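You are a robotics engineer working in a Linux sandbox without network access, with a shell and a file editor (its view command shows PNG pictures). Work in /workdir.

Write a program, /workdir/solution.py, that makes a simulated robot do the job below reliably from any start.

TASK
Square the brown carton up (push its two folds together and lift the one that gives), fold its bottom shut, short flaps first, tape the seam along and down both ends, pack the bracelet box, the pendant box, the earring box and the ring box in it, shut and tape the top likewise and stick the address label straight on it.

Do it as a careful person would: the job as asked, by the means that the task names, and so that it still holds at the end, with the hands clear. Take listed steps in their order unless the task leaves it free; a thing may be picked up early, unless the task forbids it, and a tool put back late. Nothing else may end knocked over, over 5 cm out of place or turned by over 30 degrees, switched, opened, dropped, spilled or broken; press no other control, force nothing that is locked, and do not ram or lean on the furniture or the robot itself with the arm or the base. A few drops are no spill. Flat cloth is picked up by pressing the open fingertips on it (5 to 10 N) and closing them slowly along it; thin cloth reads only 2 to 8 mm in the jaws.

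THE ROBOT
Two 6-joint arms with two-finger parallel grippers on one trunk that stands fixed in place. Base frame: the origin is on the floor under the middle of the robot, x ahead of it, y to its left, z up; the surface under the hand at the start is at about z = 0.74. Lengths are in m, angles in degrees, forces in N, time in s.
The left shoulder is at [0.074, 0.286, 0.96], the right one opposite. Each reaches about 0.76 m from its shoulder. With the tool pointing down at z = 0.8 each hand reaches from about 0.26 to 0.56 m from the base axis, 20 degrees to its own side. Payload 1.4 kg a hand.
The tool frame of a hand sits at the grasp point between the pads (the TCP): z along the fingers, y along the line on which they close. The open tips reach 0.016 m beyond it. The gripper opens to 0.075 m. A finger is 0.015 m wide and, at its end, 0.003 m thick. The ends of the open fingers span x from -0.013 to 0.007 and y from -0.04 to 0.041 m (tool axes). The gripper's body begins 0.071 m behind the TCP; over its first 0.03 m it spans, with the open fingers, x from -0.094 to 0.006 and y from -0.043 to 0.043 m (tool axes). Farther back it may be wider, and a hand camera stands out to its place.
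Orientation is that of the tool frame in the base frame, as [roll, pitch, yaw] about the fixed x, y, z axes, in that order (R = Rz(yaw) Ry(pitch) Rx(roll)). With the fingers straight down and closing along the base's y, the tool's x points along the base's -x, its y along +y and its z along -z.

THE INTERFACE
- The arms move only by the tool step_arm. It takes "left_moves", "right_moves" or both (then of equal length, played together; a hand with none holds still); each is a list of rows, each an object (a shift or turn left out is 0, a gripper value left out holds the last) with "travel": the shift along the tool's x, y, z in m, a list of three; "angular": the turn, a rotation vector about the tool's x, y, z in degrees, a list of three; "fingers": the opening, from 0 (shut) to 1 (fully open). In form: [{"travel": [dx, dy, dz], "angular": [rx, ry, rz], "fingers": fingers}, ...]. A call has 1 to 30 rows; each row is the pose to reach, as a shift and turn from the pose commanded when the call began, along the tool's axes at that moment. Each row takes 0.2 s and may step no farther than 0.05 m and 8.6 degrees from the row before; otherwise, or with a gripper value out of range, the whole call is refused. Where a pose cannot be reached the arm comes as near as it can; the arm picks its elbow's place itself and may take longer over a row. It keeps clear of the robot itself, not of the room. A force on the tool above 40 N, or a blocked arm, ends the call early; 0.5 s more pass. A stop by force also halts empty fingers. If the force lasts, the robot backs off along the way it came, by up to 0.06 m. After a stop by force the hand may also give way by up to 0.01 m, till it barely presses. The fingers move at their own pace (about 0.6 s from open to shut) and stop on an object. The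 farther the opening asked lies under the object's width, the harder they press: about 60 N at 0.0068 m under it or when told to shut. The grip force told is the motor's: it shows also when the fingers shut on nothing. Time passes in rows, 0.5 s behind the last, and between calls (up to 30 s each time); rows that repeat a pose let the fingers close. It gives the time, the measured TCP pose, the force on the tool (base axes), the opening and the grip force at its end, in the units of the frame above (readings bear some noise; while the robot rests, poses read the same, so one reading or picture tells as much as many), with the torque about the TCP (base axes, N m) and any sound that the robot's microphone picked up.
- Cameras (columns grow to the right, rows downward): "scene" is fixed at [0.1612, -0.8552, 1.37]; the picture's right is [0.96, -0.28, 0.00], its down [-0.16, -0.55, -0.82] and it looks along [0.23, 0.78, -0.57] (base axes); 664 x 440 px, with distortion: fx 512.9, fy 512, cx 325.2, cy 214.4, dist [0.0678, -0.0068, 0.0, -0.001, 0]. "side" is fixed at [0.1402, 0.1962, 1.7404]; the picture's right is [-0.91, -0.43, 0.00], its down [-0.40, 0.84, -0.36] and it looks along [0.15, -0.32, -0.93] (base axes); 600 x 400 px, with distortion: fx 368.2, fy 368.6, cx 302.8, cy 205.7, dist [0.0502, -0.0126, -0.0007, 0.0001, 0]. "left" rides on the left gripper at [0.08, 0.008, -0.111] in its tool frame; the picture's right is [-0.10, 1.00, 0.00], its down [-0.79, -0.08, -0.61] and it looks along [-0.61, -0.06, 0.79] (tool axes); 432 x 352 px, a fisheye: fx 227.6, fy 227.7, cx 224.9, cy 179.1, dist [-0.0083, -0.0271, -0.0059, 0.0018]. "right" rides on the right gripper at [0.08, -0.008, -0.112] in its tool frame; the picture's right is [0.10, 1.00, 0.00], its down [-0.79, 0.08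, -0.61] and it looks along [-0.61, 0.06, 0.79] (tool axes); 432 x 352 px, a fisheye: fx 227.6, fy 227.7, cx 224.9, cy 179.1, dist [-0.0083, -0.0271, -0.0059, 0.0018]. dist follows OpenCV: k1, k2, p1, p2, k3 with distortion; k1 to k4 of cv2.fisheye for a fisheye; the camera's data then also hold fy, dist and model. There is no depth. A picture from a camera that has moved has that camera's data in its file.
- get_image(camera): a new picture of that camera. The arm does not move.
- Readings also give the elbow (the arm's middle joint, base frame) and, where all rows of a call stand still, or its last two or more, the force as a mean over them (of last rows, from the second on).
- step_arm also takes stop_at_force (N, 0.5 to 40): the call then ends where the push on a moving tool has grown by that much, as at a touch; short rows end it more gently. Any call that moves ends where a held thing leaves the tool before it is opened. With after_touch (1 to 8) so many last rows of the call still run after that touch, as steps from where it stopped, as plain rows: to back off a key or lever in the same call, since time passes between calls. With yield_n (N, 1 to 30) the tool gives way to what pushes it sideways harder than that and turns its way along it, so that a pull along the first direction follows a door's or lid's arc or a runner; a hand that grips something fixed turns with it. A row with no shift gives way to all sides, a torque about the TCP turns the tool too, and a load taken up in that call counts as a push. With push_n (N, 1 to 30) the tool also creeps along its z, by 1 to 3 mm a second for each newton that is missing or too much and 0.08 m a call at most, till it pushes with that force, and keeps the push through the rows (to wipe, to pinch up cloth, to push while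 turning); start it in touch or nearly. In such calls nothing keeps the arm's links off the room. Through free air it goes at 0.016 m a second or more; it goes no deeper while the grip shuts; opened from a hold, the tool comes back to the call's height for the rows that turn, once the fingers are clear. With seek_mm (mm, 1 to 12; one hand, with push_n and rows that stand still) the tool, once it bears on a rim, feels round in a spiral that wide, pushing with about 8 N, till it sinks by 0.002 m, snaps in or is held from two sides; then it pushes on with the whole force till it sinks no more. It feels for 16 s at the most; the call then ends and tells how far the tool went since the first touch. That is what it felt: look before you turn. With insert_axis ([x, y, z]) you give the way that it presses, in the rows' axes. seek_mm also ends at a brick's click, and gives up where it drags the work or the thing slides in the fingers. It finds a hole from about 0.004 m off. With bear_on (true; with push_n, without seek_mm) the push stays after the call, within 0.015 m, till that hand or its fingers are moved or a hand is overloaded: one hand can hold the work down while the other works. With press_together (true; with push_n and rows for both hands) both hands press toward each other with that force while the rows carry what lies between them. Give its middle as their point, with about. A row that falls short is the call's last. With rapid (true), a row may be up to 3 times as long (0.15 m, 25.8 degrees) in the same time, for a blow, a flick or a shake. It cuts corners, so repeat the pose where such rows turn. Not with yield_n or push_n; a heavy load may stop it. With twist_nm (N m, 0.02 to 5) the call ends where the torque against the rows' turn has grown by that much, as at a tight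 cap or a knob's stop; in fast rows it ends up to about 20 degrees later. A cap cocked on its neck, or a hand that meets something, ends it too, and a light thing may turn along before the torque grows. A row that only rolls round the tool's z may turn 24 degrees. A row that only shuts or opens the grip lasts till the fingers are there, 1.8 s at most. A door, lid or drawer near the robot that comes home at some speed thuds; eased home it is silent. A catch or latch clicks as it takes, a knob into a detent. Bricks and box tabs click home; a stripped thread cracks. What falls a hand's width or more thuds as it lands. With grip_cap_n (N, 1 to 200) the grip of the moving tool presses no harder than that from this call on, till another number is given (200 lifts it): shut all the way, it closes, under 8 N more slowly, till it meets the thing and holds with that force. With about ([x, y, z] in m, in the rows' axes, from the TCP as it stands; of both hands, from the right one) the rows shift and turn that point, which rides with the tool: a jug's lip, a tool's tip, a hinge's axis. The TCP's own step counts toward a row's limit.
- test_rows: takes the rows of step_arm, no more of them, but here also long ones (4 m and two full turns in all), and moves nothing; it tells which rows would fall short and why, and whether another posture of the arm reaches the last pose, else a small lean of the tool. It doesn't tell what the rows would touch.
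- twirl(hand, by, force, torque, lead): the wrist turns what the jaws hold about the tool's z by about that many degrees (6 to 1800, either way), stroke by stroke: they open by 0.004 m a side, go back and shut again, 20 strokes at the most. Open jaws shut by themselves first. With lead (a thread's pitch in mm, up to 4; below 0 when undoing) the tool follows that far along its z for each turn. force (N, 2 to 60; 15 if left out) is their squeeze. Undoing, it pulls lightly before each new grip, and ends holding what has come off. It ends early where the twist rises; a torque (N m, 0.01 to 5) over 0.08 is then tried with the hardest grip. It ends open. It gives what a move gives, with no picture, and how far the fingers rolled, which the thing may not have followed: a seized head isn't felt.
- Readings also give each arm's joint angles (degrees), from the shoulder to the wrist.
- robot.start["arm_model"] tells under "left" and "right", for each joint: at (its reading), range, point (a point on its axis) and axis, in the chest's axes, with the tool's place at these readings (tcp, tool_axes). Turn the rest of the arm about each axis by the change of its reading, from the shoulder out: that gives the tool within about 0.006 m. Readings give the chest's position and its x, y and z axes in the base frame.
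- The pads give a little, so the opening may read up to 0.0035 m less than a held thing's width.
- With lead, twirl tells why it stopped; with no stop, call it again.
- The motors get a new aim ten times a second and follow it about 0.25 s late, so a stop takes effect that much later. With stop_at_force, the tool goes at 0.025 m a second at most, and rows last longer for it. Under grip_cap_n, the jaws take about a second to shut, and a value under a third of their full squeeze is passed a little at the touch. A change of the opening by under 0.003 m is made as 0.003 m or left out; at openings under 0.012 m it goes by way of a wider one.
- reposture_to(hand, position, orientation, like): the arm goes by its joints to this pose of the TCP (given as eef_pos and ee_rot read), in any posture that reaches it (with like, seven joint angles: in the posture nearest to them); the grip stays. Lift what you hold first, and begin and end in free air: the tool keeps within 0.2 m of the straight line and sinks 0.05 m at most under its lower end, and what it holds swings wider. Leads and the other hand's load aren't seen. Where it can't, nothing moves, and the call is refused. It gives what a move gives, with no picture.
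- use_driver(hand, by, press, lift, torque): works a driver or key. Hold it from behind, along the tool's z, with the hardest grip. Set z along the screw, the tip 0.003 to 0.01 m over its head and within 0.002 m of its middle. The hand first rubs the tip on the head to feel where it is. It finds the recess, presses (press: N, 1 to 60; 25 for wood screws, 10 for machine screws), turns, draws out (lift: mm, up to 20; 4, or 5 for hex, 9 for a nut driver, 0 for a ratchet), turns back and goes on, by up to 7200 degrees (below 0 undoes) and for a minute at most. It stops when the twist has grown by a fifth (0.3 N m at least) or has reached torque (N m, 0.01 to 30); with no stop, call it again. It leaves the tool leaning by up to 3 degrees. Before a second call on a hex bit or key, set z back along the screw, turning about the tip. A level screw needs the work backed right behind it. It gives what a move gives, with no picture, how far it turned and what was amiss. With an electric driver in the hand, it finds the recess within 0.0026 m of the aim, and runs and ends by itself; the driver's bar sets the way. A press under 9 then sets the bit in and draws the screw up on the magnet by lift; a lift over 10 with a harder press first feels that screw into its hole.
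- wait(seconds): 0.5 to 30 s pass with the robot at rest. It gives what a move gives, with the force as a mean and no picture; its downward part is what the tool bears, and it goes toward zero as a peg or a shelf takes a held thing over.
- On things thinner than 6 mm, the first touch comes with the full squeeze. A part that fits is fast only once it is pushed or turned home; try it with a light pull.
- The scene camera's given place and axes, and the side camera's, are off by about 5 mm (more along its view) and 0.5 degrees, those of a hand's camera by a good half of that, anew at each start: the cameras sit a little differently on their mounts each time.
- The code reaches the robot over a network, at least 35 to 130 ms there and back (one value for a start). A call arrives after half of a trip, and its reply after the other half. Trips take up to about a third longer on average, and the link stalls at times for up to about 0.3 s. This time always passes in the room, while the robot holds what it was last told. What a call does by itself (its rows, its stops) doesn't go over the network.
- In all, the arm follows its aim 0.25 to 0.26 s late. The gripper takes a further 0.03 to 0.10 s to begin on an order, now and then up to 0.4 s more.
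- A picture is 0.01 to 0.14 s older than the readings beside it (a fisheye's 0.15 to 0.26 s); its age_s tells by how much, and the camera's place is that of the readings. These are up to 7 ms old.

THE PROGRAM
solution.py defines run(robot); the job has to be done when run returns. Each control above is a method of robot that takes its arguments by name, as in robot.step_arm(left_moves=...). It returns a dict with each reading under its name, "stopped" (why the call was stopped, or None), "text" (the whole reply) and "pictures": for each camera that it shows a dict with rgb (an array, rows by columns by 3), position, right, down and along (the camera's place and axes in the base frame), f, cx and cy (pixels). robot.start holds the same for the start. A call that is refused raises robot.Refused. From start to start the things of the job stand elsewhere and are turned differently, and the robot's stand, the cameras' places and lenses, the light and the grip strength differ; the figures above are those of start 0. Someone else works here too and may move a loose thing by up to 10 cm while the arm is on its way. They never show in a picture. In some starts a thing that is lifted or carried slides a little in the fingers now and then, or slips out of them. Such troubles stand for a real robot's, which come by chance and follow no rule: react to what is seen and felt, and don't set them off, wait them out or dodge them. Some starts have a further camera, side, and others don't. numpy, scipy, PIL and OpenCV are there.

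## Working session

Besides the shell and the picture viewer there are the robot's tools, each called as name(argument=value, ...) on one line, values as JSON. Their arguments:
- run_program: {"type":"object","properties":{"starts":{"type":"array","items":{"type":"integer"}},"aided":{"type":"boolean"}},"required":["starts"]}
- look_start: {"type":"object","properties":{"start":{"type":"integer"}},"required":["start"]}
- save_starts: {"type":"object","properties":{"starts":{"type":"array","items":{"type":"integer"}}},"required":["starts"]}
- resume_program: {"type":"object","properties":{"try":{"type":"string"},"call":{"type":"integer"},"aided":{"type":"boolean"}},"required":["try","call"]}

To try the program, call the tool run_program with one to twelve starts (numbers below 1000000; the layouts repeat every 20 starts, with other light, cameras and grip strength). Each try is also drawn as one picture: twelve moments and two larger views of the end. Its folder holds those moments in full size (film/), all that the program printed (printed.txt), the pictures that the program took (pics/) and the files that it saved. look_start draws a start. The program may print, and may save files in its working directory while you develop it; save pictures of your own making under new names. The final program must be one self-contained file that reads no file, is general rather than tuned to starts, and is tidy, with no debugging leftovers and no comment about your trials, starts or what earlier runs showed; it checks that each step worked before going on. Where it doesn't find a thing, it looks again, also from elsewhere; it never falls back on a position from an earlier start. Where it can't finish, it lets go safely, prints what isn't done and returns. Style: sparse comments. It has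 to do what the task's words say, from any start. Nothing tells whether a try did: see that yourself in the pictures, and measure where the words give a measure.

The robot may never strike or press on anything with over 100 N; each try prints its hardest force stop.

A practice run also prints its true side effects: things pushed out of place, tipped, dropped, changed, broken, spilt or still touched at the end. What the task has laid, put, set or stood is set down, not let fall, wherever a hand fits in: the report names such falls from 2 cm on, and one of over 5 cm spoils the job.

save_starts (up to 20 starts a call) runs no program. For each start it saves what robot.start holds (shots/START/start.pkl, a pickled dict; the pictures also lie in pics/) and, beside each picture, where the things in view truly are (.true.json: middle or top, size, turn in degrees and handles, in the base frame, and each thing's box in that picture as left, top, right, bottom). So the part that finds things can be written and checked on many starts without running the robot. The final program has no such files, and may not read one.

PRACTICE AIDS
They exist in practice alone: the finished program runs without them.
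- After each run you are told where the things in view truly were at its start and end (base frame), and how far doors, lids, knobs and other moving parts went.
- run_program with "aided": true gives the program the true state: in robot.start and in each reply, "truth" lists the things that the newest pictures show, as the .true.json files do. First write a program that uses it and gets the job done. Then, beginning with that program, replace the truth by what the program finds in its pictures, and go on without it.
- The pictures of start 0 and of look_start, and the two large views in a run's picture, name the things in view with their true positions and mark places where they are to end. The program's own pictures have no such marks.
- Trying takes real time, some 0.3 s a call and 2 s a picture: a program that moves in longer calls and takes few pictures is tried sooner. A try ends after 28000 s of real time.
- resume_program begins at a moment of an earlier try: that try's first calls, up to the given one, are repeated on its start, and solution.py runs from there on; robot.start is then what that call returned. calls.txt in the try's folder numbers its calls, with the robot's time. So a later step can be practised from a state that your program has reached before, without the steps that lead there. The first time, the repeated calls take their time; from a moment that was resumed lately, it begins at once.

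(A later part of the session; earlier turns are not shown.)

```bash
cd /workdir; cat src/room.py src/bench.py src/survey.py src/turning.py
```

```text
PLATFORM = solid(frame(p=(-0.04, 0, 0.43)), 0.43, 1.0, 0.89)
TABLETOP = solid(frame(p=(0.6, 0, TABLE - 0.05)), 1.0, 2.0, 0.1)
SKINS = {w: skin(hand_shape(w)) for w in (0.0, 0.03, 0.055, 0.075)}
PARKS = dict(left=[vec(-27, -5, 108, 77, 63, -18), vec(-78, -28, 110, 76, 48, -90)],
             right=[vec(-25, -12, 82, 72, 64, -80), vec(-80, -30, 118, 66, 46, -92)])


def hand_skin(opening, behind=-1.0):
    pts = SKINS[min(SKINS, key=lambda w: abs(w - opening))]
    return pts[pts[:, 2] < -behind]


def arm_balls(links):
    """Centres of balls, 0.04 in radius, along the forearm and round the wrist."""
    forearm = [links[..., 2, :] + s * (links[..., 3, :] - links[..., 2, :]) for s in (0, 0.25, 0.5, 0.75)]
    return np.concatenate([np.stack(forearm, -2), links[..., 3:, :]], -2)


def other(hand):
    return HANDS[1 - HANDS.index(hand)]


def choose(options, gaps, what):
    """The option that leaves the most room (m)."""
    require(len(gaps) and np.max(gaps) > -0.004, f'there is no room to {what}')
    return options[int(np.argmax(gaps))]


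def easiest(room, poses, free, what, opening=0.03):
    """Of some paths for either hand, which leave free room at the carton, the one that leaves the most room in all."""
    poses, free = poses[free > 0], free[free > 0]
    require(len(poses), f'there is no room to {what}')
    gaps = [np.minimum(room.ease(hand, poses, opening, room.solids('carton')).min(1), free) for hand in HANDS]
    return choose([{hand: poses[g.argmax()]} for hand, g in zip(HANDS, gaps)], [g.max() for g in gaps], what)


class Room:
    """What is known to stand where, and ways for the arms between it."""

    def __init__(self, arms):
        self.arms, self.things, self.held = arms, {}, {}
        self.load = dict.fromkeys(HANDS, np.zeros((0, 3)))
        work = block(np.linspace(0.3, 0.53, 5), np.linspace(-0.35, 0.2, 8), (0.75, 0.9))
        hidden = lambda hand, q: sum(hits(T[:3, 3], work, self.arm(hand, q)).mean() for T in arms.fixed.values())
        self.parking = {h: far if hidden(h, far) < hidden(h, near) - 0.12 else near for h, (near, far) in PARKS.items()}

    def solids(self, *skip):
        return [s for name, thing in self.things.items() if name not in skip for s in thing.bulk()]

    def attach(self, hand, thing, grip):
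        """Notes that a hand holds a thing; grip is the tool's pose seen from it."""
        self.things.pop(thing.name, None)
        self.held[hand], self.load[hand] = (thing, grip), at(inv(grip), skin(thing.extent()))

    def detach(self, hand):
        """Notes that what a hand held now lies on the table under it."""
        thing, grip = self.held.pop(hand)
        T = self.arms.pose(hand) @ inv(grip)
        self.things[thing.name] = thing.moved(on_table(*T[:2, 3], yaw_of(T)))
        self.load[hand], self.arms.load[hand] = np.zeros((0, 3)), (0.0, Z)

    def arm(self, hand, q=None, opening=None):
        """Blocks round an arm and what it holds."""
        T, links = self.arms.kin[hand].posed(self.arms.aim[hand] if q is None else q)
        pieces = hand_shape(self.arms.width(hand) if opening is None else opening)
        blocks = [around(T, p) for p in pieces + [self.load[hand]] if len(p)]
        for i, j in ((0, 1), (2, 3), (3, 4), (4, 5)):
            link = links[j] - links[i]
            blocks.append(solid(tool((links[i] + links[j]) / 2, link, Y + 0.3 * X), 0.07, 0.07, np.linalg.norm(link) + 0.07))
        return blocks

    def gaps(self, hand, q, opening, solids, work=(), behind=0.02):
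        """Room (m) at joint angles: to limits, robot, solids, and, but for the fingertips, to table and work."""
        kin = self.arms.kin[hand]
        T, links = kin.posed(q)
        motors = q - self.arms.offset[hand]
        slack = np.minimum(motors - kin.limits[:, 0], kin.limits[:, 1] - motors).min(-1)
        whole, rest = np.vstack([hand_skin(opening), self.load[hand]]), hand_skin(opening, behind)
        return np.min([slack / 250, gap_to(carried(T, whole), solids).min(-1),
                       gap_to(carried(kin.posed(motors)[0], hand_skin(opening)) - kin.base, [PLATFORM]).min(-1) + 0.005,
                       gap_to(carried(T, rest), [TABLETOP, *work]).min(-1),
                       gap_to(arm_balls(links), [TABLETOP, *solids, *work], 0.1).min(-1) - 0.04,
                       gap_to(arm_balls(links), [PLATFORM], 0.1).min(-1) - 0.025], axis=0)

    def ease(self, hand, T, opening, solids, work=(), behind=0.02):
        """As gaps, for poses; those out of reach are not looked into."""
        q, slack = self.arms.solve(hand, T)
        gap = slack / 250
        gap[slack > 0] = np.minimum(gap[slack > 0], self.gaps(hand, q[slack > 0], opening, solids, work, behind))
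        return gap

    def route(self, hand, goal, opening, margin=0.035):
        """Joint angles to pass on a short way to goal that keeps off everything."""
        arms, start = self.arms, self.arms.aim[hand]
        solids = self.solids() + self.arm(other(hand)) + [TABLETOP]
        ends = arms.kin[hand].posed(np.array([start, goal]))[0]
        moves = [(up * Z - back * T[:3, 2], T) for T in ends for up, back in ((0.05, 0), (0.12, 0), (0.2, 0), (0, 0.05), (0.06, 0.08))]
        near, slack = arms.solve(hand, np.array([shifted(T, d) for d, T in moves]))
        rng = np.random.default_rng(0)
        mix = rng.uniform(0, 1, (120, 1)) * (goal - start) + start + rng.normal(0, 1, (120, 6)) * (12, 14, 14, 20, 12, 12) - (0, 15, 0, 10, 0, 0)
        nodes = np.vstack([near[slack > 1], PARKS[hand][0], mix])
        nodes = np.vstack([start, goal, nodes[self.gaps(hand, nodes, opening, solids) > 0.01][:45]])
        weight = vec(1.3, 1.3, 1, 0.7, 0.7, 0.4)
        cost = np.linalg.norm((nodes[:, None] - nodes) * weight, axis=-1) + 8
        tight = np.minimum(self.gaps(hand, nodes[:2], opening, solids), margin) - 0.003
        known = {}
        for _ in range(250):
            before = dijkstra(cost, indices=1, return_predecessors=True)[1]
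            way = [0]
            for _ in nodes:
                if way[-1] != 1:
                    way.append(before[way[-1]])
            fresh = [(i, j) for i, j in zip(way, way[1:]) if (min(i, j), max(i, j)) not in known]
            if not fresh:
                break
            for i, j in fresh:
                q = np.linspace(nodes[i], nodes[j], 3 + int(cost[i, j] / 4))
                away = np.linalg.norm((q[:, None] - nodes[:2]) * weight, axis=-1)
                short = np.minimum(margin, (tight + away / 1500).min(1)) - self.gaps(hand, q, opening, solids)
                known[min(i, j), max(i, j)] = short.max()
                cost[i, j] = cost[j, i] = cost[i, j] + 20000 * max(short.max(), 0)
        worst = max(known.get((min(i, j), max(i, j)), 1.0) for i, j in zip(way, way[1:]))
        require(worst < margin - 0.005, f'the {hand} arm finds no free way')
        return list(nodes[way[1:]])

    def travel(self, hand, goal, fingers=None, rate=45.0):
        """Takes an arm through free air to a pose or to joint angles."""
        arms = self.arms
        q = goal if goal.ndim == 1 else arms.solve(hand, goal)[0]
        opening = max(arms.width(hand), fingers or 0)
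        arms.swing(rate, fingers, hold=1, **{hand: self.route(hand, q, opening)})

    def park(self, hands=HANDS):
        for hand in hands:
            if np.abs(self.arms.aim[hand] - self.parking[hand]).max() > 3:
                self.travel(hand, self.parking[hand], rate=55)
def sure(thing):
    return thing.share > 0.55 and thing.colour > 0.35 and thing.doubt < 0.006


def merit(thing):
    return thing.share + 0.7 * thing.colour


class Bench(Room):
    """A room that is kept up to date from pictures."""

    def __init__(self, arms):
        super().__init__(arms)
        self.table_colours, self.latest, self.stations = {}, {}, {}
        self.inland = np.where((GRID[..., 0] > 0.2) & (GRID[..., 0] < 0.7), 1.0, 0.0)

    def develop(self, view):
        usual = self.table_colours.get(view.name, vec(-0.01, -0.09, 4.8))
        view.colours, self.table_colours[view.name] = colours(view, robot_mask(self.arms, view), usual)
        view.tints = {}
        return view

    def pictures(self, *hands, every=False):
        """Views from the fixed cameras and those of some hands, which count most; new ones only if time has passed."""
        views, now = [], self.arms.reply['time']
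        for camera in [*self.arms.fixed, *HANDS] if every else ['scene', *hands] if hands else self.arms.fixed:
            if self.latest.get(camera, (None,))[0] != now:
                self.latest[camera] = now, self.develop(self.arms.look(camera))
            views.append(self.latest[camera][1])
            views[-1].doubt = 0.6 if camera in hands else 1.5
        return views

    def map_table(self, views):
        """Works out how far each spot lies inside the table's free top."""
        covered = gap_to(GRID + 0.005 * Z, self.solids()) < 0.012
        top = ndimage.binary_fill_holes(ndimage.binary_closing((tint_at(views, 'table', GRID[:, :, None]) > 0.45) | covered))
        self.inland = 0.01 * (ndimage.distance_transform_edt(top) - ndimage.distance_transform_edt(~top)) - 0.005

    def inside(self, pts):
        cells = np.moveaxis((pts - GRID[0, 0])[..., :2] / 0.01, -1, 0)
        return ndimage.map_coordinates(self.inland, cells, order=1, mode='nearest')

    def hiding(self, name):
        """Blocks that may hide the named thing."""
        held = [s for hand, (thing, grip) in self.held.items() if thing.name != name
                for s in thing.moved(self.arms.pose(hand) @ inv(grip)).bulk()]
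        return held + self.solids(name, *['feeder'] * (name == 'label'), *['label'] * (name == 'carton'))

    def search(self, guesses, views, radius=2.0):
        """The best match for any of some guesses at one thing, within radius of where they put it."""
        others, spots = self.hiding(guesses[0].name), GRID[self.inland > -0.03]
        spots = spots[gap_to(spots + 0.005 * Z, others) > 0.01]
        for guess in list(guesses):
            near = spots[np.linalg.norm(spots - guess.T[:3, 3], axis=1) < radius]
            guesses = [*guesses, *(hunt(guess, views, near) if len(near) else ())]
        return max((fit(guess, views, others) for guess in guesses), key=merit)

    def vantages(self, hand, pts, count, seed=0):
        """Varied postures, well above the table, from which a hand's camera sees some points."""
        arms, middle = self.arms, pts.mean(0)
        view = View(arms.robot.start['pictures'][hand])
        view.name, view.hands, view.T = hand, {hand: (None, 0.075)}, arms.mount[hand]
        shown = np.pad(~robot_mask(arms, view)[15:-15, 15:-15], 15)
        bearing = np.degrees(np.arctan2(*(middle - arms.kin[hand].points[0])[1::-1])) * arms.kin[hand].axes[0, 2]
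        q = np.random.default_rng(seed).uniform((bearing - 35, -5, 50, 15, 50, -85), (bearing + 15, 55, 120, 82, 130, 85), (3000, 6))
        corners = carried(arms.kin[hand].posed(q)[0], np.vstack(hand_shape(0.075)))
        low, high = corners.min(1), corners.max(1)
        q = q[(np.abs(low[:, 2] - 0.922 - 0.3 * (middle[2] - TABLE)) < 0.047) & (low[:, 0] > 0.17) & (high[:, 0] < min(middle[0] + 0.17, 0.64))]
        q = q[self.gaps(hand, q, 0.075, self.solids() + self.arm(other(hand))) > 0.02]
        if not len(q):
            return []
        cameras = arms.kin[hand].posed(q)[0] @ arms.mount[hand]
        seen = pixels(shown, view.project(carried(np.linalg.inv(cameras), pts), np.eye(4))).mean(1)
        pool = q[np.argsort(0.5 * np.linalg.norm(cameras[:, :3, 3] - middle, axis=1) - seen)[:max(count, len(q) // 5)]]
        chosen = [pool[0]]
        for _ in range(count - 1):
            gap = np.min([np.linalg.norm((pool - q) / vec(15, 20, 25, 20, 20, 50), axis=1) for q in chosen], axis=0)
            chosen.append(pool[gap.argmax()])
        return sorted(chosen, key=lambda q: q[5])

    def look_round(self, pts, seed):
        """Views of some points from new places, and then with the arms out of the way."""
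        views, free = [], [hand for hand in HANDS if hand not in self.held]
        self.park(free)
        for hand in free:
            for q in self.vantages(hand, pts, 2, seed):
                self.travel(hand, q)
                views.append(self.develop(self.arms.look(hand)))
            self.park([hand])
        return views + self.pictures(every=True)

    def glimpse(self, name, *hands):
        """Whether a thing is about where and as it is believed to be; the belief is refined if so."""
        for every in (False, True):
            found = fit(self.things[name], self.pictures(*hands, every=every), self.hiding(name))
            if sure(found) and (every or found.share > 0.75 and found.doubt < 0.003):
                self.things[name] = found
                return True
        return False

    def see(self, name, *hands, instead=()):
        """Finds a thing where it is believed to be, else nearby or as one of instead, else from other viewpoints."""
        guesses = [self.things[name], *instead]
        if self.glimpse(name, *hands) and self.things[name].share > 0.75:
            return self.things[name]
        found = self.search(guesses, self.pictures(*hands, every=True), 0.13)
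        for seed, pts in enumerate((at(guesses[0].T, cuboid((0.2, 0.2, 0))), GRID[15:50:8, 15:105:10].reshape(-1, 3))):
            if not sure(found):
                found = self.search(guesses, self.look_round(pts, seed))
        require(sure(found), f'the {name} cannot be found')
        self.things[name] = found
        return found

    def approach(self, name, plan, opening):
        """Goes to the first poses of the paths that plan gives for a thing, looks again, and follows it if it has moved."""
        arms = self.arms
        for _ in range(4):
            planned = self.things[name]
            paths = plan(planned)
            self.park([hand for hand in HANDS if hand not in paths and hand not in self.held])
            for hand, path in paths.items():
                self.travel(hand, path[0], None if hand in self.held else opening)
            arms.settle(*paths)
            seen = self.see(name, *paths)
            still = close(seen.T, planned.T, 0.015, 7) and all(close(arms.told(h), p[0], 0.002, 1) for h, p in paths.items())
            paths = {hand: seen.T @ inv(planned.T) @ np.array(path) for hand, path in paths.items()}
            if still and all(arms.solve(hand, path[1:])[1].min(initial=0) > -2.5 for hand, path in paths.items()):
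                return seen, {hand: list(path) for hand, path in paths.items()}
        raise Failed(f'the {name} does not stay where it was seen')

    def seen_grip(self, hand):
        """How a hand is seen to hold its thing, which may have slid or turned between the pads."""
        (thing, grip), T = self.held[hand], self.arms.pose(hand)
        found = fit(thing.moved(T @ inv(grip)), self.pictures(hand), [], T @ frame(turn(X, 90)))
        return inv(found.T) @ T if sure(found) else grip
def find_flat(room):
    """The flat carton, roughly, from cameras that are not calibrated yet."""
    arms, views = room.arms, []
    for _ in range(3):
        views += room.pictures(every=True)
        for view in views:
            view.doubt = 15 if view.name in HANDS else 3
        flat = room.search([Lying(on_table(0.4, -0.1, -90), 2)], views)
        if flat.share > 0.55 and flat.colour > 0.5:
            return flat.moved(flat.T, [2])
        arms.swing(hold=1, **{hand: (arms.aim[hand] + room.parking[hand]) / 2 for hand in HANDS})
    raise Failed('the carton cannot be found')


def survey(room):
    """Calibrates arms and cameras on the flat carton, and returns the pictures taken for it."""
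    arms = room.arms
    flat = room.things['carton'] = find_flat(room)
    arms.swing(fingers=0.075, hold=1, **room.parking)
    pts, dirs = flat_outline()
    before = room.pictures()
    views = list(before)
    for hand in HANDS:
        for q in room.vantages(hand, at(flat.T, pts[::6]), 7):
            arms.swing(**{hand: q}, hold=1)
            views.append(arms.look(hand))
            arms.learn(hand)
        arms.swing(**{hand: room.parking[hand]}, hold=1)
    then, now = (fit(flat, pictures, []).T for pictures in (before, room.pictures()))
    require(close(then, now, 0.004, 1.5), 'the carton was moved meanwhile')
    images, F = [brownness(arms, view) for view in views], flat.T
    for reaches, least in (((30, 20, 12, 7, 4, 3), 0.6), ((12, 7, 4, 3), 0.5)):
        sightings = []
        for view, image in zip(views, images):
            T, information, share = locate_camera(arms.placed(view), image, at(F, pts), dirs @ F[:3, :3].T, reaches)
            if share > least and apart(T, view.T)[0] < 0.06:
                sightings.append((view.name, view.readings.get(view.name, [None])[0], inv(F) @ T, information))
        require(sightings, 'the carton is not seen well enough')
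        F = calibrate(arms, sightings, F)
    require(all(sum(s[0] == hand for s in sightings) > 2 for hand in HANDS), 'the hands cannot be calibrated')
    room.things['carton'], room.latest = flat.moved(F), {}
    return [room.develop(arms.placed(view)) for view in views]


def take_stock(room):
    """Finds everything that the job needs."""
    views, somewhere = survey(room), on_table(0.4, 0.1, 0)
    views += room.pictures(*HANDS)
    for view in views:
        view.doubt = 1.5
    room.map_table(views)
    for thing in [Gun('tape gun', on_table(0.4, -0.45, 0)), Label(somewhere, FEEDER)] + [Box(n, somewhere, s) for n, s in BOXES.items()]:
        found = room.search([thing], views)
        if not sure(found):
            views += room.look_round(at(thing.T, cuboid((0.3, 0.3, 0))), len(views))
            found = room.search([thing], views)
        require(sure(found), f'the {thing.name} cannot be found')
        room.things[thing.name] = found
        if thing.name == 'label':
            room.things['feeder'] = Feeder('feeder', found.T)
    room.map_table(views)
def resting(R, xy, ends, lift=0.0):
    """Pose of the carton's middle when it is turned by R and its lowest edge is lift above the table."""
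    corners = block((-HALF[0], HALF[0]), ends, (-HALF[2], HALF[2])) @ R.T
    return frame(R, (*xy[:2], TABLE + lift - corners[:, 2].min()))


@lru_cache
def upper_flap_grips():
    """Grips on the upper long flap of the lying carton, seen from its middle, and the room that they leave to the rest."""
    parts = [solid(frame(p=(0, 0, -HALF[2])) @ T, *size) for T, size in plates()]
    grips = np.array([tool((a, -0.104, 0.0717), turn(Z, yaw) @ Y, side * turn(Z, yaw) @ X)
                      for a in np.arange(-0.06, 0.061, 0.015) for yaw in range(-60, 61, 10) for side in (1, -1)])
    free = np.minimum(gap_to(carried(grips, hand_skin(0.03)), parts[:6] + parts[8:]).min(-1),
                      gap_to(carried(grips, hand_skin(0.03, 0.049)), parts[6:8]).min(-1))
    return grips[free > 0.006], free[free > 0.006]


def lifting_plan(room, carton, station, solids):
    """Room, hand and poses to take the lying carton by its upper flap and stand it, mouth up, at a station."""
    depth = (LOW if carton.taped else HIGH) - 0.048
    ends, edge = (-HALF[1], depth), frame(p=(0, depth, -HALF[2]))
    middle = carton.T @ frame(p=(WIDE / 2 * np.cos(np.radians(carton.settings[0])), 0, HALF[2]))
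    first = middle @ edge @ frame(turn(X, -15)) @ inv(edge)
    yaw = yaw_of(carton.T) + wrap(yaw_of(station) - yaw_of(carton.T), 180)
    last = resting(turn(Z, yaw) @ turn(X, -90), station[:2, 3], ends)
    way = [resting(T[:3, :3], T[:2, 3], ends, 0.016) for T in (blend(first, last, s) for s in np.linspace(0.12, 1, 8))]
    grips, free = upper_flap_grips()
    grips = frame(p=X * WIDE / 2 * np.cos(np.radians(carton.settings[0]))) @ grips
    poses = np.array([first, first, first, *way, last, last]) @ grips[:, None]
    poses[:, :2, :3, 3] = (middle @ grips)[:, None, :3, 3]
    poses[:, 0, :3, 3] += 0.008 * Z - 0.06 * (middle @ grips)[:, :3, 2]
    poses[:, -1, :3, 3] += 0.05 * Z - 0.02 * poses[:, -1, :3, 2]
    gaps = {hand: np.minimum(room.ease(hand, poses, 0.03, solids).min(1), 2.5 * free) for hand in HANDS}
    hand = max(HANDS, key=lambda h: gaps[h].max())
    return gaps[hand].max(), hand, poses[gaps[hand].argmax()]


def postures(carton, taped):
    """The ways in which a carton that is being turned over may have come to rest."""
    T = carton.T
    return [Lying(T, 88, taped), Lying(T @ frame(turn(Z, 180)), 88, taped), Standing(T, LOW if taped else HIGH)]


def stand_up(room, station, taped):
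    arms = room.arms
    carton = room.see('carton', instead=postures(room.things['carton'], taped))
    if isinstance(carton, Standing):
        return

    def plan(carton):
        gap, hand, path = lifting_plan(room, carton, station, room.solids('carton'))
        return choose([{hand: path}], [gap], 'stand the carton up')

    carton, paths = room.approach('carton', plan, 0.03)
    (hand, path), = paths.items()
    arms.go(**{hand: path[1]}, speed=0.1)
    arms.go(**{hand: path[2]}, speed=0.06)
    arms.grip(hand, 0)
    require(arms.holds(hand, BOARD), 'the flap was missed')
    arms.go(**{hand: path[3:-2]}, speed=0.12, spin=25, hold=1)
    arms.go(**{hand: path[-2]}, speed=0.03, hold=1)
    room.things['carton'] = Standing(station, LOW if taped else HIGH)
    arms.grip(hand, 0.03)
    arms.go(**{hand: path[-1]}, speed=0.1)
    room.park()
    require(isinstance(room.see('carton', instead=postures(carton, taped)), Standing), 'the carton does not stand')


def landing(T):
    """The carton that stood at T, taped side up, once it has been drawn over."""
    return Lying(T @ frame(turn(Z, 180), (0, -0.098, 0)), 88, taped=True)


def tipping_plan(room, T, solids):
    """Room and poses for two right fingertips that press on the carton's top, draw it over and let it slide down."""
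    pivot, touch = T @ frame(p=(0, -HALF[2], 0)), vec(0, 0.028, HIGH)
    spots = [touch + 0.03 * Z] + [turn(X, a) @ touch for a in (0, 10, 20, 29, 36, 41)]
    spots += [(0, -0.085, 0.125), (0, -0.09, 0.095), (0, -0.13, 0.12)]
    turns = [turn(X, lean) for lean in (45, 40, 50, 35, 30)]
    poses = np.array([[fingertip(pivot, p, R @ -Z, side * R @ Y) for p in spots] for R in turns for side in (1, -1)])
    gaps = np.minimum(room.ease('right', poses, 0.055, solids).min(1), 0.012)
    return gaps.max(), poses[gaps.argmax()]


def tip_over(room):
    def plan(carton):
        gap, path = tipping_plan(room, carton.T, room.solids('carton'))
        return choose([dict(right=path)], [gap], 'turn the carton over')

    arms = room.arms
    if isinstance(room.things['carton'], Lying):
        return
    standing, paths = room.approach('carton', plan, 0.055)
    path = paths['right']
    arms.go(right=blend(path[0], path[1], 0.5), speed=0.05, hold=1)
    arms.settle('right')
    pivot = at(standing.T, (0, -HALF[2], 0))
    for T, force in zip(path[1:], (9, 9, 9, 8, 6, 3, 0, 0, 0)):
        arms.go(right=T, speed=0.04, hold=int(force > 8), push=dict(right=force * unit(pivot - at(T, 0.016 * Z))))
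    room.things['carton'] = landing(standing.T)
    room.park()
    require(isinstance(room.see('carton', instead=[standing]), Lying), 'the carton did not go over')
```

resume_program(try="076_start37", call=459, aided=true)

```text
start 37: the program ran to its end; ended at 793 s after 26 calls; force stops 0; side effects: none; picture: runs/077_start37/film.png
truly, at the start (base frame, m): brown carton middle [0.468, -0.131, 0.742], turned -91.0 degrees; bracelet box middle [0.666, -0.05, 0.753], turned 44.0 degrees; brown carton inside top [0.426, -0.131, 0.813], turned -91.0 degrees; pendant box middle [0.543, 0.116, 0.755], turned 130.0 degrees; earring box middle [0.398, 0.126, 0.754], turned -22.0 degrees; ring box middle [0.356, 0.236, 0.759], turned -83.0 degrees; address label middle [0.639, 0.101, 0.815], turned -88.0 degrees; brown carton left bottom flap middle [0.389, -0.1, 0.748], turned to 0.0 degrees (shut 90.0, open 0.0); brown carton front bottom flap middle [0.384, -0.13, 0.742], turned to 0.0 degrees (shut 90.0, open 0.0); brown carton back bottom flap middle [0.382, -0.27, 0.751], turned to 0.0 degrees (shut 90.0, open 0.0); brown carton left wall middle [0.469, -0.101, 0.748], turned to 2.0 degrees (shut 90.0, open 0.0); care box middle [0.475, 0.455, 0.755], turned -90.0 degrees; brown carton back wall middle [0.466, -0.271, 0.751], turned to 178.0 degrees (shut 90.0, open 0.0); brown carton left top flap middle [0.549, -0.103, 0.748], turned to 0.0 degrees (shut 90.0, open 0.0); brown carton front top flap middle [0.552, -0.133, 0.742], turned to 0.0 degrees (shut 90.0, open 0.0); brown carton back top flap middle [0.55, -0.273, 0.751], turned to 0.0 degrees (shut 90.0, open 0.0)
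truly, at the end (base frame, m): brown carton middle [0.414, -0.203, 0.859], turned -41.0 degrees; bracelet box middle [0.485, 0.22, 0.753], turned 59.0 degrees; brown carton inside top [0.461, -0.149, 0.901], turned -41.0 degrees; pendant box middle [0.543, 0.116, 0.755], turned 130.0 degrees; earring box middle [0.398, 0.126, 0.754], turned -22.0 degrees; ring box middle [0.356, 0.236, 0.759], turned -83.0 degrees; address label middle [0.639, 0.101, 0.815], turned -88.0 degrees; brown carton front bottom flap middle [0.437, -0.176, 0.907], turned to 90.0 degrees (shut 90.0, open 0.0); brown carton left bottom flap middle [0.413, -0.109, 0.903], turned to 89.8 degrees (shut 90.0, open 0.0); brown carton right bottom flap middle [0.514, -0.194, 0.903], turned to 90.1 degrees (shut 90.0, open 0.0); brown carton back bottom flap middle [0.49, -0.126, 0.907], turned to 90.1 degrees (shut 90.0, open 0.0); brown carton left wall middle [0.387, -0.084, 0.859], turned to 87.2 degrees (shut 90.0, open 0.0); brown carton right wall middle [0.54, -0.218, 0.859], turned to 87.2 degrees (shut 90.0, open 0.0); brown carton back wall middle [0.513, -0.099, 0.859], turned to 92.8 degrees (shut 90.0, open 0.0); brown carton front top flap middle [0.413, -0.203, 0.775], turned to -1.1 degrees (shut 90.0, open 0.0); brown carton left top flap middle [0.387, -0.084, 0.779], turned to -0.0 degrees (shut 90.0, open 0.0)
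truly, parts that move: brown carton left bottom flap turns from 90 (shut) to 0 (open) degrees: 0 at the start, 0 to 135.4 on the way, 89.8 at the end; brown carton front bottom flap turns from 90 (shut) to 0 (open) degrees: 0 at the start, -0.8 to 90.3 on the way, 90 at the end; brown carton back bottom flap turns from 90 (shut) to 0 (open) degrees: 0 at the start, -1.9 to 90.4 on the way, 90.1 at the end; brown carton left wall turns from 90 (shut) to 0 (open) degrees: 2 at the start, 2 to 135 on the way, 87.2 at the end; brown carton back wall turns from 90 (shut) to 0 (open) degrees: 178 at the start, 45 to 178 on the way, 92.8 at the end; brown carton left top flap turns from 90 (shut) to 0 (open) degrees: 0 at the start, 0 to 0 on the way, -0 at the end; brown carton front top flap turns from 90 (shut) to 0 (open) degrees: 0 at the start, -4.8 to 3.7 on the way, -1.1 at the end; brown carton back top flap turns from 90 (shut) to 0 (open) degrees: 0 at the start, 0 to 3 on the way, 1.9 at the end
[759] V lean45 side1 d0.028 f9 o0.055 gap-58:
[759] V lean45 side1 d0.028 f17 o0.055 gap-58:
[759] V lean45 side1 d0.016 f9 o0.055 gap-48:
[759] V lean30 side1 d0.028 f9 o0.055 gap-57:
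[759] V lean20 side1 d0.028 f9 o0.055 gap-63:
[777] V lean45 side-1 d0.028 f9 o0.055 gap60: [0d foot3 d27 z171 F12] [0d foot2 d16 z171 F6] [0d foot2 d6 z172 F6] [13d foot2 d6 z170 F6] [0d foot12 d-15 z141 F-0] [0d foot14 d-7 z139 F-0]
[792] V lean30 side-1 d0.028 f9 o0.055 gap60: [0d foot6 d21 z170 F16] [0d foot-2 d22 z170 F7] [3d foot-2 d22 z170 F6] [17d foot-3 d22 z168 F7] [0d foot-1 d21 z171 F8] [0d foot3 d23 z171 F9]
[792] V lean45 side1 d0.028 f9 o0.0 gap-88:
[792] V lean45 side1 d0.028 f4 o0.055 gap-88:
[792] V lean55 side1 d0.028 f9 o0.055 gap-102:
```

```bash
cd /workdir; cat src/boxes.py src/squaring.py
```

```text
# Place in the carton (x, y), height of release, and how the hand holds and leans the box (tilt, shift, lean).
SLOTS = {'bracelet box': (-0.03, 0.033, 0.008, 14, -0.006, 24), 'pendant box': (-0.045, -0.017, 0.018, 11, -0.006, -11),
         'earring box': (0.048, -0.021, 0.018, 10, -0.012, -11), 'ring box': (0.062, 0.028, 0.012, 21, -0.006, 24)}


def box_grip(box, yaw, tilt, shift, lean=0):
    """Tool pose, seen from a box, with the jaws across its upper half."""
    R = turn(X, lean) @ turn(Y, -tilt)
    return fingertip(frame(turn(Z, yaw)), (shift, 0, box.size[2] - 0.014), R @ -Z, R @ X)


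def box_turns(box):
    return range(0, 360, 90 if box.size[0] == box.size[1] else 180)


def packing_grips(box):
    return np.array([box_grip(box, yaw, *SLOTS[box.name][3:5]) for yaw in box_turns(box)])


def table_poses(poses):
    """From poses at a box on the table: those well above it, just above it and at it."""
    poses = np.repeat(poses[..., None, :, :], 3, -3)
    poses[..., 0, :3, 3] += 0.05 * Z - 0.02 * poses[..., 0, :3, 2]
    poses[..., 1, :3, 3] += 0.03 * Z
    return poses


def reachable(room, hand, poses, box, later=False):
    """Room for a hand at table poses (any leading shape) round a box, now or when the carton stands ready for packing."""
    carton = room.things['carton']
    carton = Standing(room.stations['packing'], LOW) if later and isinstance(carton, Lying) else carton
    return room.ease(hand, table_poses(poses), 0.075, room.solids(box.name, 'carton') + carton.bulk(), behind=0.0).min(-1)


def free_places(room, box, zone=()):
    """Poses for a box on the table, clear of other things and of zone, and how well the right hand could pack it from each."""
    spots = block(np.arange(0.235, 0.67, 0.025), np.arange(-0.7, 0.28, 0.025), range(0, 180, 30))
    places = np.array([on_table(*spot) for spot in spots])
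    pts = carried(places, skin(box.extent()))
    gun = [(T, half + 0.035) for T, half in room.things['tape gun'].bulk()]
    places = places[(gap_to(pts, [*room.solids(box.name), *gun, *zone]).min(-1) > 0.022) & (room.inside(pts).min(-1) > 0.015)]
    ease = reachable(room, 'right', places[:, None] @ packing_grips(box), box, later=True).max(-1)
    keep = (ease > 0.008) | (places[:, 0, 3] < 0.55) | (places[:, 1, 3] > 0.1)
    return places[keep], ease[keep]


def pick_options(room, hand, box, later=False):
    """Grips on a box, the pose at which each is best taken, and the room that it leaves."""
    shifts = np.unique(np.clip((-0.025, 0, 0.025), *max(box.size[0] / 2 - 0.028, 0) * vec(-1, 1)))
    holds, leans = block(box_turns(box), range(-50, 51, 10), shifts), (0, -12, 12, -24, 24)
    grips = np.array([[box_grip(box, *hold, lean) for lean in leans] for hold in holds])
    gaps = np.minimum(reachable(room, hand, box.T @ grips, box, later), 0.014) - np.abs(leans) / 5000
    return grips[:, 0], box.T @ grips[range(len(holds)), gaps.argmax(1)], gaps.max(1) - np.abs(holds) @ (0, 1 / 12000, 1 / 12)


def relay_plan(room, box, places, worth=0.0):
    """The hand, its pose at the box, its grip and the place (of some, with their worth) that suit best to move a box."""
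    places, worth = np.concatenate([places, places @ frame(turn(Z, 180))]), np.tile(worth + np.zeros(len(places)), 2)
    options, scores = [], []
    for hand in HANDS:
        grips, picks, gaps = pick_options(room, hand, box)
        for i in np.argsort(-gaps)[:8]:
            slack = room.arms.solve(hand, table_poses(places @ grips[i]))[1].min(-1)
            ranked = np.argsort(-worth - np.minimum(slack / 250, 0.014))[:1 + (slack > 0).sum()]
            likely = np.r_[ranked[:15], ranked[15::1 + len(ranked) // 25]]
            there = np.minimum(reachable(room, hand, places[likely] @ grips[i], box), gaps[i]) + worth[likely]
            options += [(hand, picks[i], grips[i], place) for place in places[likely]]
            scores += list(there + 0.004)
    return choose(options, scores, f'move the {box.name}')


def take(room, name, plan):
    """Picks a box up; plan gives the hand, its pose, its grip and anything more, and what it last gave is returned."""
    arms, plans = room.arms, []

    def paths(box):
        plans.append(plan(box))
        return {plans[-1][0]: table_poses(plans[-1][1])}

    box, path = room.approach(name, paths, 0.075)
    hand, _, grip = plans[-1][:3]
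    above, near, pose = path[hand]
    arms.go(**{hand: near}, speed=0.08, hold=1)
    arms.settle(hand)
    arms.go(**{hand: pose}, speed=0.05, hold=1)
    arms.grip(hand, 0, most=40)
    require(arms.holds(hand, box.size[1]), f'the {name} was missed')
    room.attach(hand, box, grip)
    arms.go(**{hand: above}, speed=0.08, hold=1)
    require(arms.holds(hand, box.size[1]), f'the {name} has slipped')
    return plans[-1]


def put(room, hand, place):
    arms, (box, grip) = room.arms, room.held[hand]
    above, near, pose = table_poses(place @ grip)
    room.travel(hand, above)
    require(arms.holds(hand, box.size[1]), f'the {box.name} has slipped')
    sunk = TABLE - at(pose @ inv(room.seen_grip(hand)), box.extent()[0])[:, 2].min()
    pose = shifted(pose, max(sunk - 0.002, 0) * Z)
    arms.go(**{hand: shifted(pose, 0.015 * Z)}, speed=0.08, hold=1)
    arms.settle(hand)
    arms.go(**{hand: pose}, speed=0.04, hold=1)
    arms.grip(hand, 0.075)
    room.detach(hand)
    arms.go(**{hand: [near, above]}, speed=0.1, hold=1)


def relay(room, name, zone=(), for_packing=False):
    """Moves a box out of zone, and if it can be, or must be, to where the right hand can pack it from."""

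    def plan(box):
        places, ease = free_places(room, box, zone)
        keep = ease > 0.008 if for_packing and (ease > 0.008).any() else ease > -1
        worth = (np.clip(ease, -0.01, 0.025) - 0.025) / 12 - np.linalg.norm(places[:, :2, 3] - box.T[:2, 3], axis=1) / 300
        return relay_plan(room, box, places[keep], worth[keep])

    hand, _, _, place = take(room, name, plan)
    put(room, hand, place)
    see_box(room, name, hand)


def movable(room, box, zone):
    with suppress(Failed):
        return relay_plan(room, box, free_places(room, box, zone)[0])


def see_box(room, name, *hands):
    """Finds a box, on whichever face it lies."""
    a, b, c = BOXES[name]
    return room.see(name, *hands, instead=[Box(name, room.things[name].T, s) for s in ((a, b, c), (a, c, b), (b, c, a))])


def clear(room, zone):
    """Moves the boxes that lie in the way, or that could hardly be reached past the standing carton."""
    for name in [name for name in BOXES if name in room.things] * 2:
        box = room.things[name] if room.glimpse(name) else see_box(room, name)
        gap = gap_to(at(box.T, skin(box.extent(), 0.01)), zone).min()
        remote = max(pick_options(room, hand, box, later=True)[2].max() for hand in HANDS) < 0.002
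        if gap < -0.012 or (gap < 0.006 or remote) and movable(room, box, zone):
            relay(room, name, zone)


def stow(room):
    """Lowers the box in the right hand into the carton, leaning, so that hand and camera pass between the flaps."""
    arms, (box, grip) = room.arms, room.held['right']
    x, y, fall, tilt, shift, lean = SLOTS[box.name]
    place = frame(turn(X, lean) @ turn(Z, 90 - 90 * np.sign(x)), (x, y, 0)) @ frame(p=-box.size[2] / 2 * Z)
    place[2, 3] += FLOOR + fall - at(place, box.extent()[0])[:, 2].min()
    pose = place @ box_grip(box, 0, tilt, shift)
    upright = tool(*(pose[:3, i] * (1, 0, 1) for i in (3, 2, 0)))
    way = [shifted(upright, 0.17 * Z), shifted(upright, 0.09 * Z), shifted(pose, 0.03 * Z), pose]
    carton, paths = room.approach('carton', lambda carton: dict(right=[carton.T @ T for T in way]), None)
    require(arms.holds('right', box.size[1]), f'the {box.name} has slipped')
    meant, held = (at(inv(carton.T) @ paths['right'][-1] @ inv(g), box.extent()[0]) for g in (grip, room.seen_grip('right')))
    slid = vec((meant - held)[:, 0].mean(), 0, max(meant[:, 2].min() - held[:, 2].min(), 0))
    require(np.abs(slid).max() < 0.016, f'the {box.name} has slid in the fingers')
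    way = [shifted(T, carton.T[:3, :3] @ slid) for T in paths['right']]
    for T in way[1:3]:
        arms.go(right=T, speed=0.07, hold=1)
        arms.correct('right')
    arms.go(right=way[3], speed=0.04, hold=1)
    require(close(arms.pose('right'), way[3], 0.014, 6), f'the {box.name} does not go in')
    arms.grip('right', box.size[1] + 0.008)
    room.detach('right')
    del room.things[box.name]
    arms.go(right=way[2], speed=0.06)
    arms.go(right=way[1::-1], speed=0.1, hold=1)


def in_carton(room, name):
    """Whether the right hand, which is over the carton, sees the named box in it."""
    spots = at(room.things['carton'].T, block(np.arange(-0.08, 0.081, 0.01), np.arange(-0.05, 0.051, 0.01), (0.035,)))
    view = room.pictures('right')[-1]
    return np.nansum(pixels(tint(view, name), view.project(spots)) > 0.4) >= 4


def pack(room, name):
    def plan(box):
        grips = packing_grips(box)
        grip = choose(grips, reachable(room, 'right', box.T @ grips, box), f'take the {name}')
        return 'right', box.T @ grip, grip

    if name in room.things:
        box = see_box(room, name)
        for _ in range(3):
            if reachable(room, 'right', box.T @ packing_grips(box), box).max() < 0.005:
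                relay(room, name, for_packing=True)
                box = room.things[name]
        take(room, name, plan)
        stow(room)
        if not in_carton(room, name):
            room.things[name] = box
            raise Failed(f'the {name} is not in the carton')
STEEP, LEANING = (tool((0, 0, 0), (0.3, b, -1), (-1, 0.15, 0)) for b in (0.42, 0.8))
NAIL = max(block((-0.005, 0.007), (-0.0025, 0.0025), (0.016,)), key=lambda p: at(STEEP, p) @ (0, 1, -0.5))
SWEPT = skin([at(P, cuboid(size)) for skew in (2, 138) for P, size in plates(skew)])


def pin(F, a, b, z, T=STEEP):
    """The left hand's pose that puts the leading corner of its shut fingers at a place on the lying carton F."""
    return F @ shifted(T, vec(a, b, z) - at(T, NAIL))


def lever(F, a, z, b=-0.095, ahead=0.1):
    return fingertip(F, (a, b, z), (-0.5, ahead, -1), -Y)


def arc(F, angle, *where):
    """The right hand's pose that holds the right wall up at an angle."""
    r, out = np.interp(angle, (40, 90), (0.126, 0.115)), np.interp(angle, (40, 90), (0, 0.005))
    c, s = np.cos(np.radians(angle)), np.sin(np.radians(angle))
    return lever(F, 0.1 + r * c + out * s, 0.003 + r * s - out * c, *where)


def squaring_room(room, F):
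    """Room for both hands, and for the carton, if it is squared at F."""
    fixed = room.solids('carton', *BOXES)
    left = [pin(F, 0, -0.15, 0.01), pin(F, 0, -0.135, 0), pin(F, 0, -0.135, 0.022, LEANING), pin(F, 0, -0.11, 0.004, LEANING),
            pin(F, -0.04, -0.135, 0.03, LEANING), pin(F, -0.04, -0.15, 0.1, LEANING)]
    right = [lever(F, 0.255, 0.06), lever(F, 0.25, 0.002), arc(F, 50), arc(F, 115), arc(F, 40, -0.02, 0.2), arc(F, 140, -0.02, 0.2)]
    swept = gap_to(at(F, SWEPT), fixed).min() - 0.005
    gap = min(room.ease('left', np.array(left), 0, fixed).min(), room.ease('right', np.array(right), 0, fixed).min(),
              max(swept, swept / 4), room.inside(at(F, [(0, -0.135, 0)]))[0] + 0.01)
    return gap if gap < -0.008 else min(gap, lifting_plan(room, Lying(F, 90), room.stations['packing'], fixed)[0])


def drag(room, goal, force=10.0):
    """Slides the flat carton to goal under the open fingertips of one hand."""

    def plan(carton):
        turns = [turn(Z, bearing) @ turn(Y, lean) for bearing in range(0, 360, 15) for lean in (-25, -12, 0, 12, 25)]
        grips = np.array([fingertip(np.eye(4), (a, 0, 0.009), R @ -Z, R @ -X) for a in (0.04, 0.07, 0.1) for R in turns])
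        poses = np.array([blend(carton.T, goal, s) for s in (0, 0, 0.33, 0.67, 1, 1)]) @ grips[:, None]
        poses[:, (0, -1), 2, 3] += 0.05
        return easiest(room, poses, 0.012 - np.abs(grips[:, 0, 3] - 0.07) / 20, 'drag the carton', 0.075)

    arms = room.arms
    carton, paths = room.approach('carton', plan, 0.075)
    (hand, path), = paths.items()
    arms.go(**{hand: shifted(path[1], 0.015 * Z)}, speed=0.06, hold=1)
    arms.settle(hand)
    arms.go(**{hand: path[1]}, speed=0.04, hold=1)
    arms.press(**{hand: force})
    arms.go(**{hand: path[2:5]}, speed=0.04, hold=1, push={hand: force * (0.4 * unit(path[4][:3, 3] - path[1][:3, 3]) - Z)})
    room.things['carton'] = carton.moved(goal)
    arms.press(**{hand: 0})
    arms.go(**{hand: path[5]}, speed=0.08, hold=1)


def make_room(room):
    """Moves boxes, and if need be the flat carton, so that it can be squared and then stood at the stations."""
    for _ in range(4):
        carton = room.see('carton')
        F, goal = carton.T, None
        if squaring_room(room, F) < 0.003:
            goals = np.array([on_table(*g) for g in block((0.45, 0.465, 0.48), np.arange(-0.28, 0, 0.015), range(-105, -74, 5))])
            goals = goals[gap_to(carried(goals, skin(carton.extent())), room.solids('carton', *BOXES)).min(-1) > 0.012]
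            gaps = vec(*[squaring_room(room, T) for T in goals])
            boxes = np.array([at(room.things[name].T, room.things[name].extent()[0]) for name in BOXES])
            cost = [np.hypot(*apart(F, T) / vec(40, 8000)) + 0.003 * (gap_to(boxes, carton.moved(T).bulk()).min(1) < 0.006).sum() for T in goals]
            if gaps.max(initial=-1) > squaring_room(room, F) + 0.003:
                goal = choose(goals, np.minimum(gaps, 0.012) - cost + 0.004, 'square the carton')
        there = F if goal is None else goal
        swept = [solid(there @ P, *size) for P, size in plates(140)]
        swept += [s for k in (0.5, 1) if goal is not None for s in carton.moved(blend(F, goal, k)).bulk()]
        hands = [solid(there @ frame(p=(0.04, -0.13, 0)), 0.2, 0.05, 0.06), solid(there @ frame(p=(0.27, -0.08, 0)), 0.08, 0.14, 0.06)]
        clear(room, swept + hands + station_zone(room))
        if goal is None:
            return
        drag(room, goal)
    raise Failed('the carton does not come to where it can be squared')


def prise_open(room, lower, force):
    """Pins the lower layer by the ledge that its flap shows, pushes the right fold in and lifts it."""
    arms = room.arms
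    carton, _ = room.approach('carton', lambda c: dict(left=[pin(c.T, 0, -0.135, 0.06)], right=[lever(c.T, 0.255, 0.06)]), 0.0)
    F = carton.T
    nail = lambda: at(inv(F) @ arms.pose('left'), NAIL)
    arms.go(left=pin(F, 0, -0.135, 0.03), right=lever(F, 0.255, 0.03), speed=0.08, hold=1)
    arms.go(left=pin(F, 0, -0.135, -0.002), right=lever(F, 0.25, 0.002), speed=0.03, hold=1)
    table = nail()[2] - 0.002 - lower
    for s in (-0.035, -0.012, 0.008):
        arms.go(left=pin(F, 0, -0.1175 + 0.9 * s, table + 0.007 - 0.3 * s), speed=0.025, hold=1)
        if s == -0.012:
            arms.correct('left')
    arms.go(left=pin(F, 0, -0.107, table), speed=0.02, hold=1)
    arms.go(left=pin(F, 0, nail()[1], table + 0.002), speed=0.02, hold=2, push=dict(left=-12 * Z))
    F = F @ frame(p=(0, nail()[1] + 0.116, 0))
    for T, share in ((lever(F, 0.228, 0.001), 1), (arc(F, 8), 1), (arc(F, 20), 1), (arc(F, 32), 0)):
        arms.go(right=T, speed=0.025, hold=1, push=dict(right=-force * share * F[:3, 0]))
    room.things['carton'] = carton.moved(F, [30])
    opened = room.glimpse('carton', 'right') and room.things['carton'].settings[0] > 15
    if opened:
        arms.go(left=pin(F, 0, -0.116, table + 0.002, LEANING), spin=15, hold=1)
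        arms.go(right=[arc(F, a) for a in range(35, 116, 5)], speed=0.08, hold=1)
        arms.wait(5)
    end = 35 if opened else 2
    arms.go(right=[arc(F, a) for a in np.linspace(115 if opened else 32, end, 12)], speed=0.08, hold=1)
    let_go(room, F)
    room.things['carton'] = carton.moved(F, [54 if opened else 2])


def let_go(room, F):
    arms = room.arms
    arms.press(left=0)
    left, right = (arms.told(hand) for hand in HANDS)
    arms.go(left=[shifted(left, F[:3, :3] @ d) for d in ((0, -0.02, 0.015), (0, -0.04, 0.1))],
            right=[shifted(right, F[:3, :3] @ d) for d in ((0.02, 0, 0), (0.04, 0, 0.06))], speed=0.08, hold=1)


def overfold(room):
    """Pins the lower flap and holds the walls far past square for a while, so that they spring back to square."""
    arms, first = room.arms, room.things['carton'].settings[0] - 15
    carton, _ = room.approach('carton', lambda c: dict(left=[pin(c.T, -0.04, -0.15, 0.1, LEANING)],
                                                       right=[shifted(arc(c.T, first, -0.02, 0.2), 0.1 * Z)]), 0.0)
    F = carton.T
    arms.go(left=pin(F, -0.04, -0.135, 0.03, LEANING), speed=0.1, hold=1)
    arms.go(left=pin(F, -0.04, -0.108, 0.022, LEANING), right=arc(F, first, -0.02, 0.2), speed=0.08, hold=1)
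    arms.go(left=pin(F, -0.04, -0.108, 0.007, LEANING), speed=0.03, hold=2, push=dict(left=-12 * Z))
    arms.go(right=[arc(F, a, -0.02, 0.2) for a in np.linspace(first, 140, 20)], speed=0.1, hold=1)
    arms.wait(15)
    arms.go(right=[arc(F, a, -0.02, 0.2) for a in range(135, 69, -5)], speed=0.08, hold=1)
    let_go(room, F)
    room.things['carton'] = carton.moved(F, [89])


def square(room):
    for lower, force in ((0, 4), (0, 6), (0.002, 4), (-0.002, 4), (0.001, 2), (-0.001, 7), (0.003, 5), (0, 4), (0, 0), (0, 0)):
        room.park()
        carton = room.see('carton', instead=[Lying(room.things['carton'].T, skew) for skew in (2, 30, 55, 85)])
        if carton.settings[0] > 82:
            return
        if carton.settings[0] > 25:
            overfold(room)
        else:
            make_room(room)
            prise_open(room, lower, force)
    raise Failed('the carton does not stay square')
```

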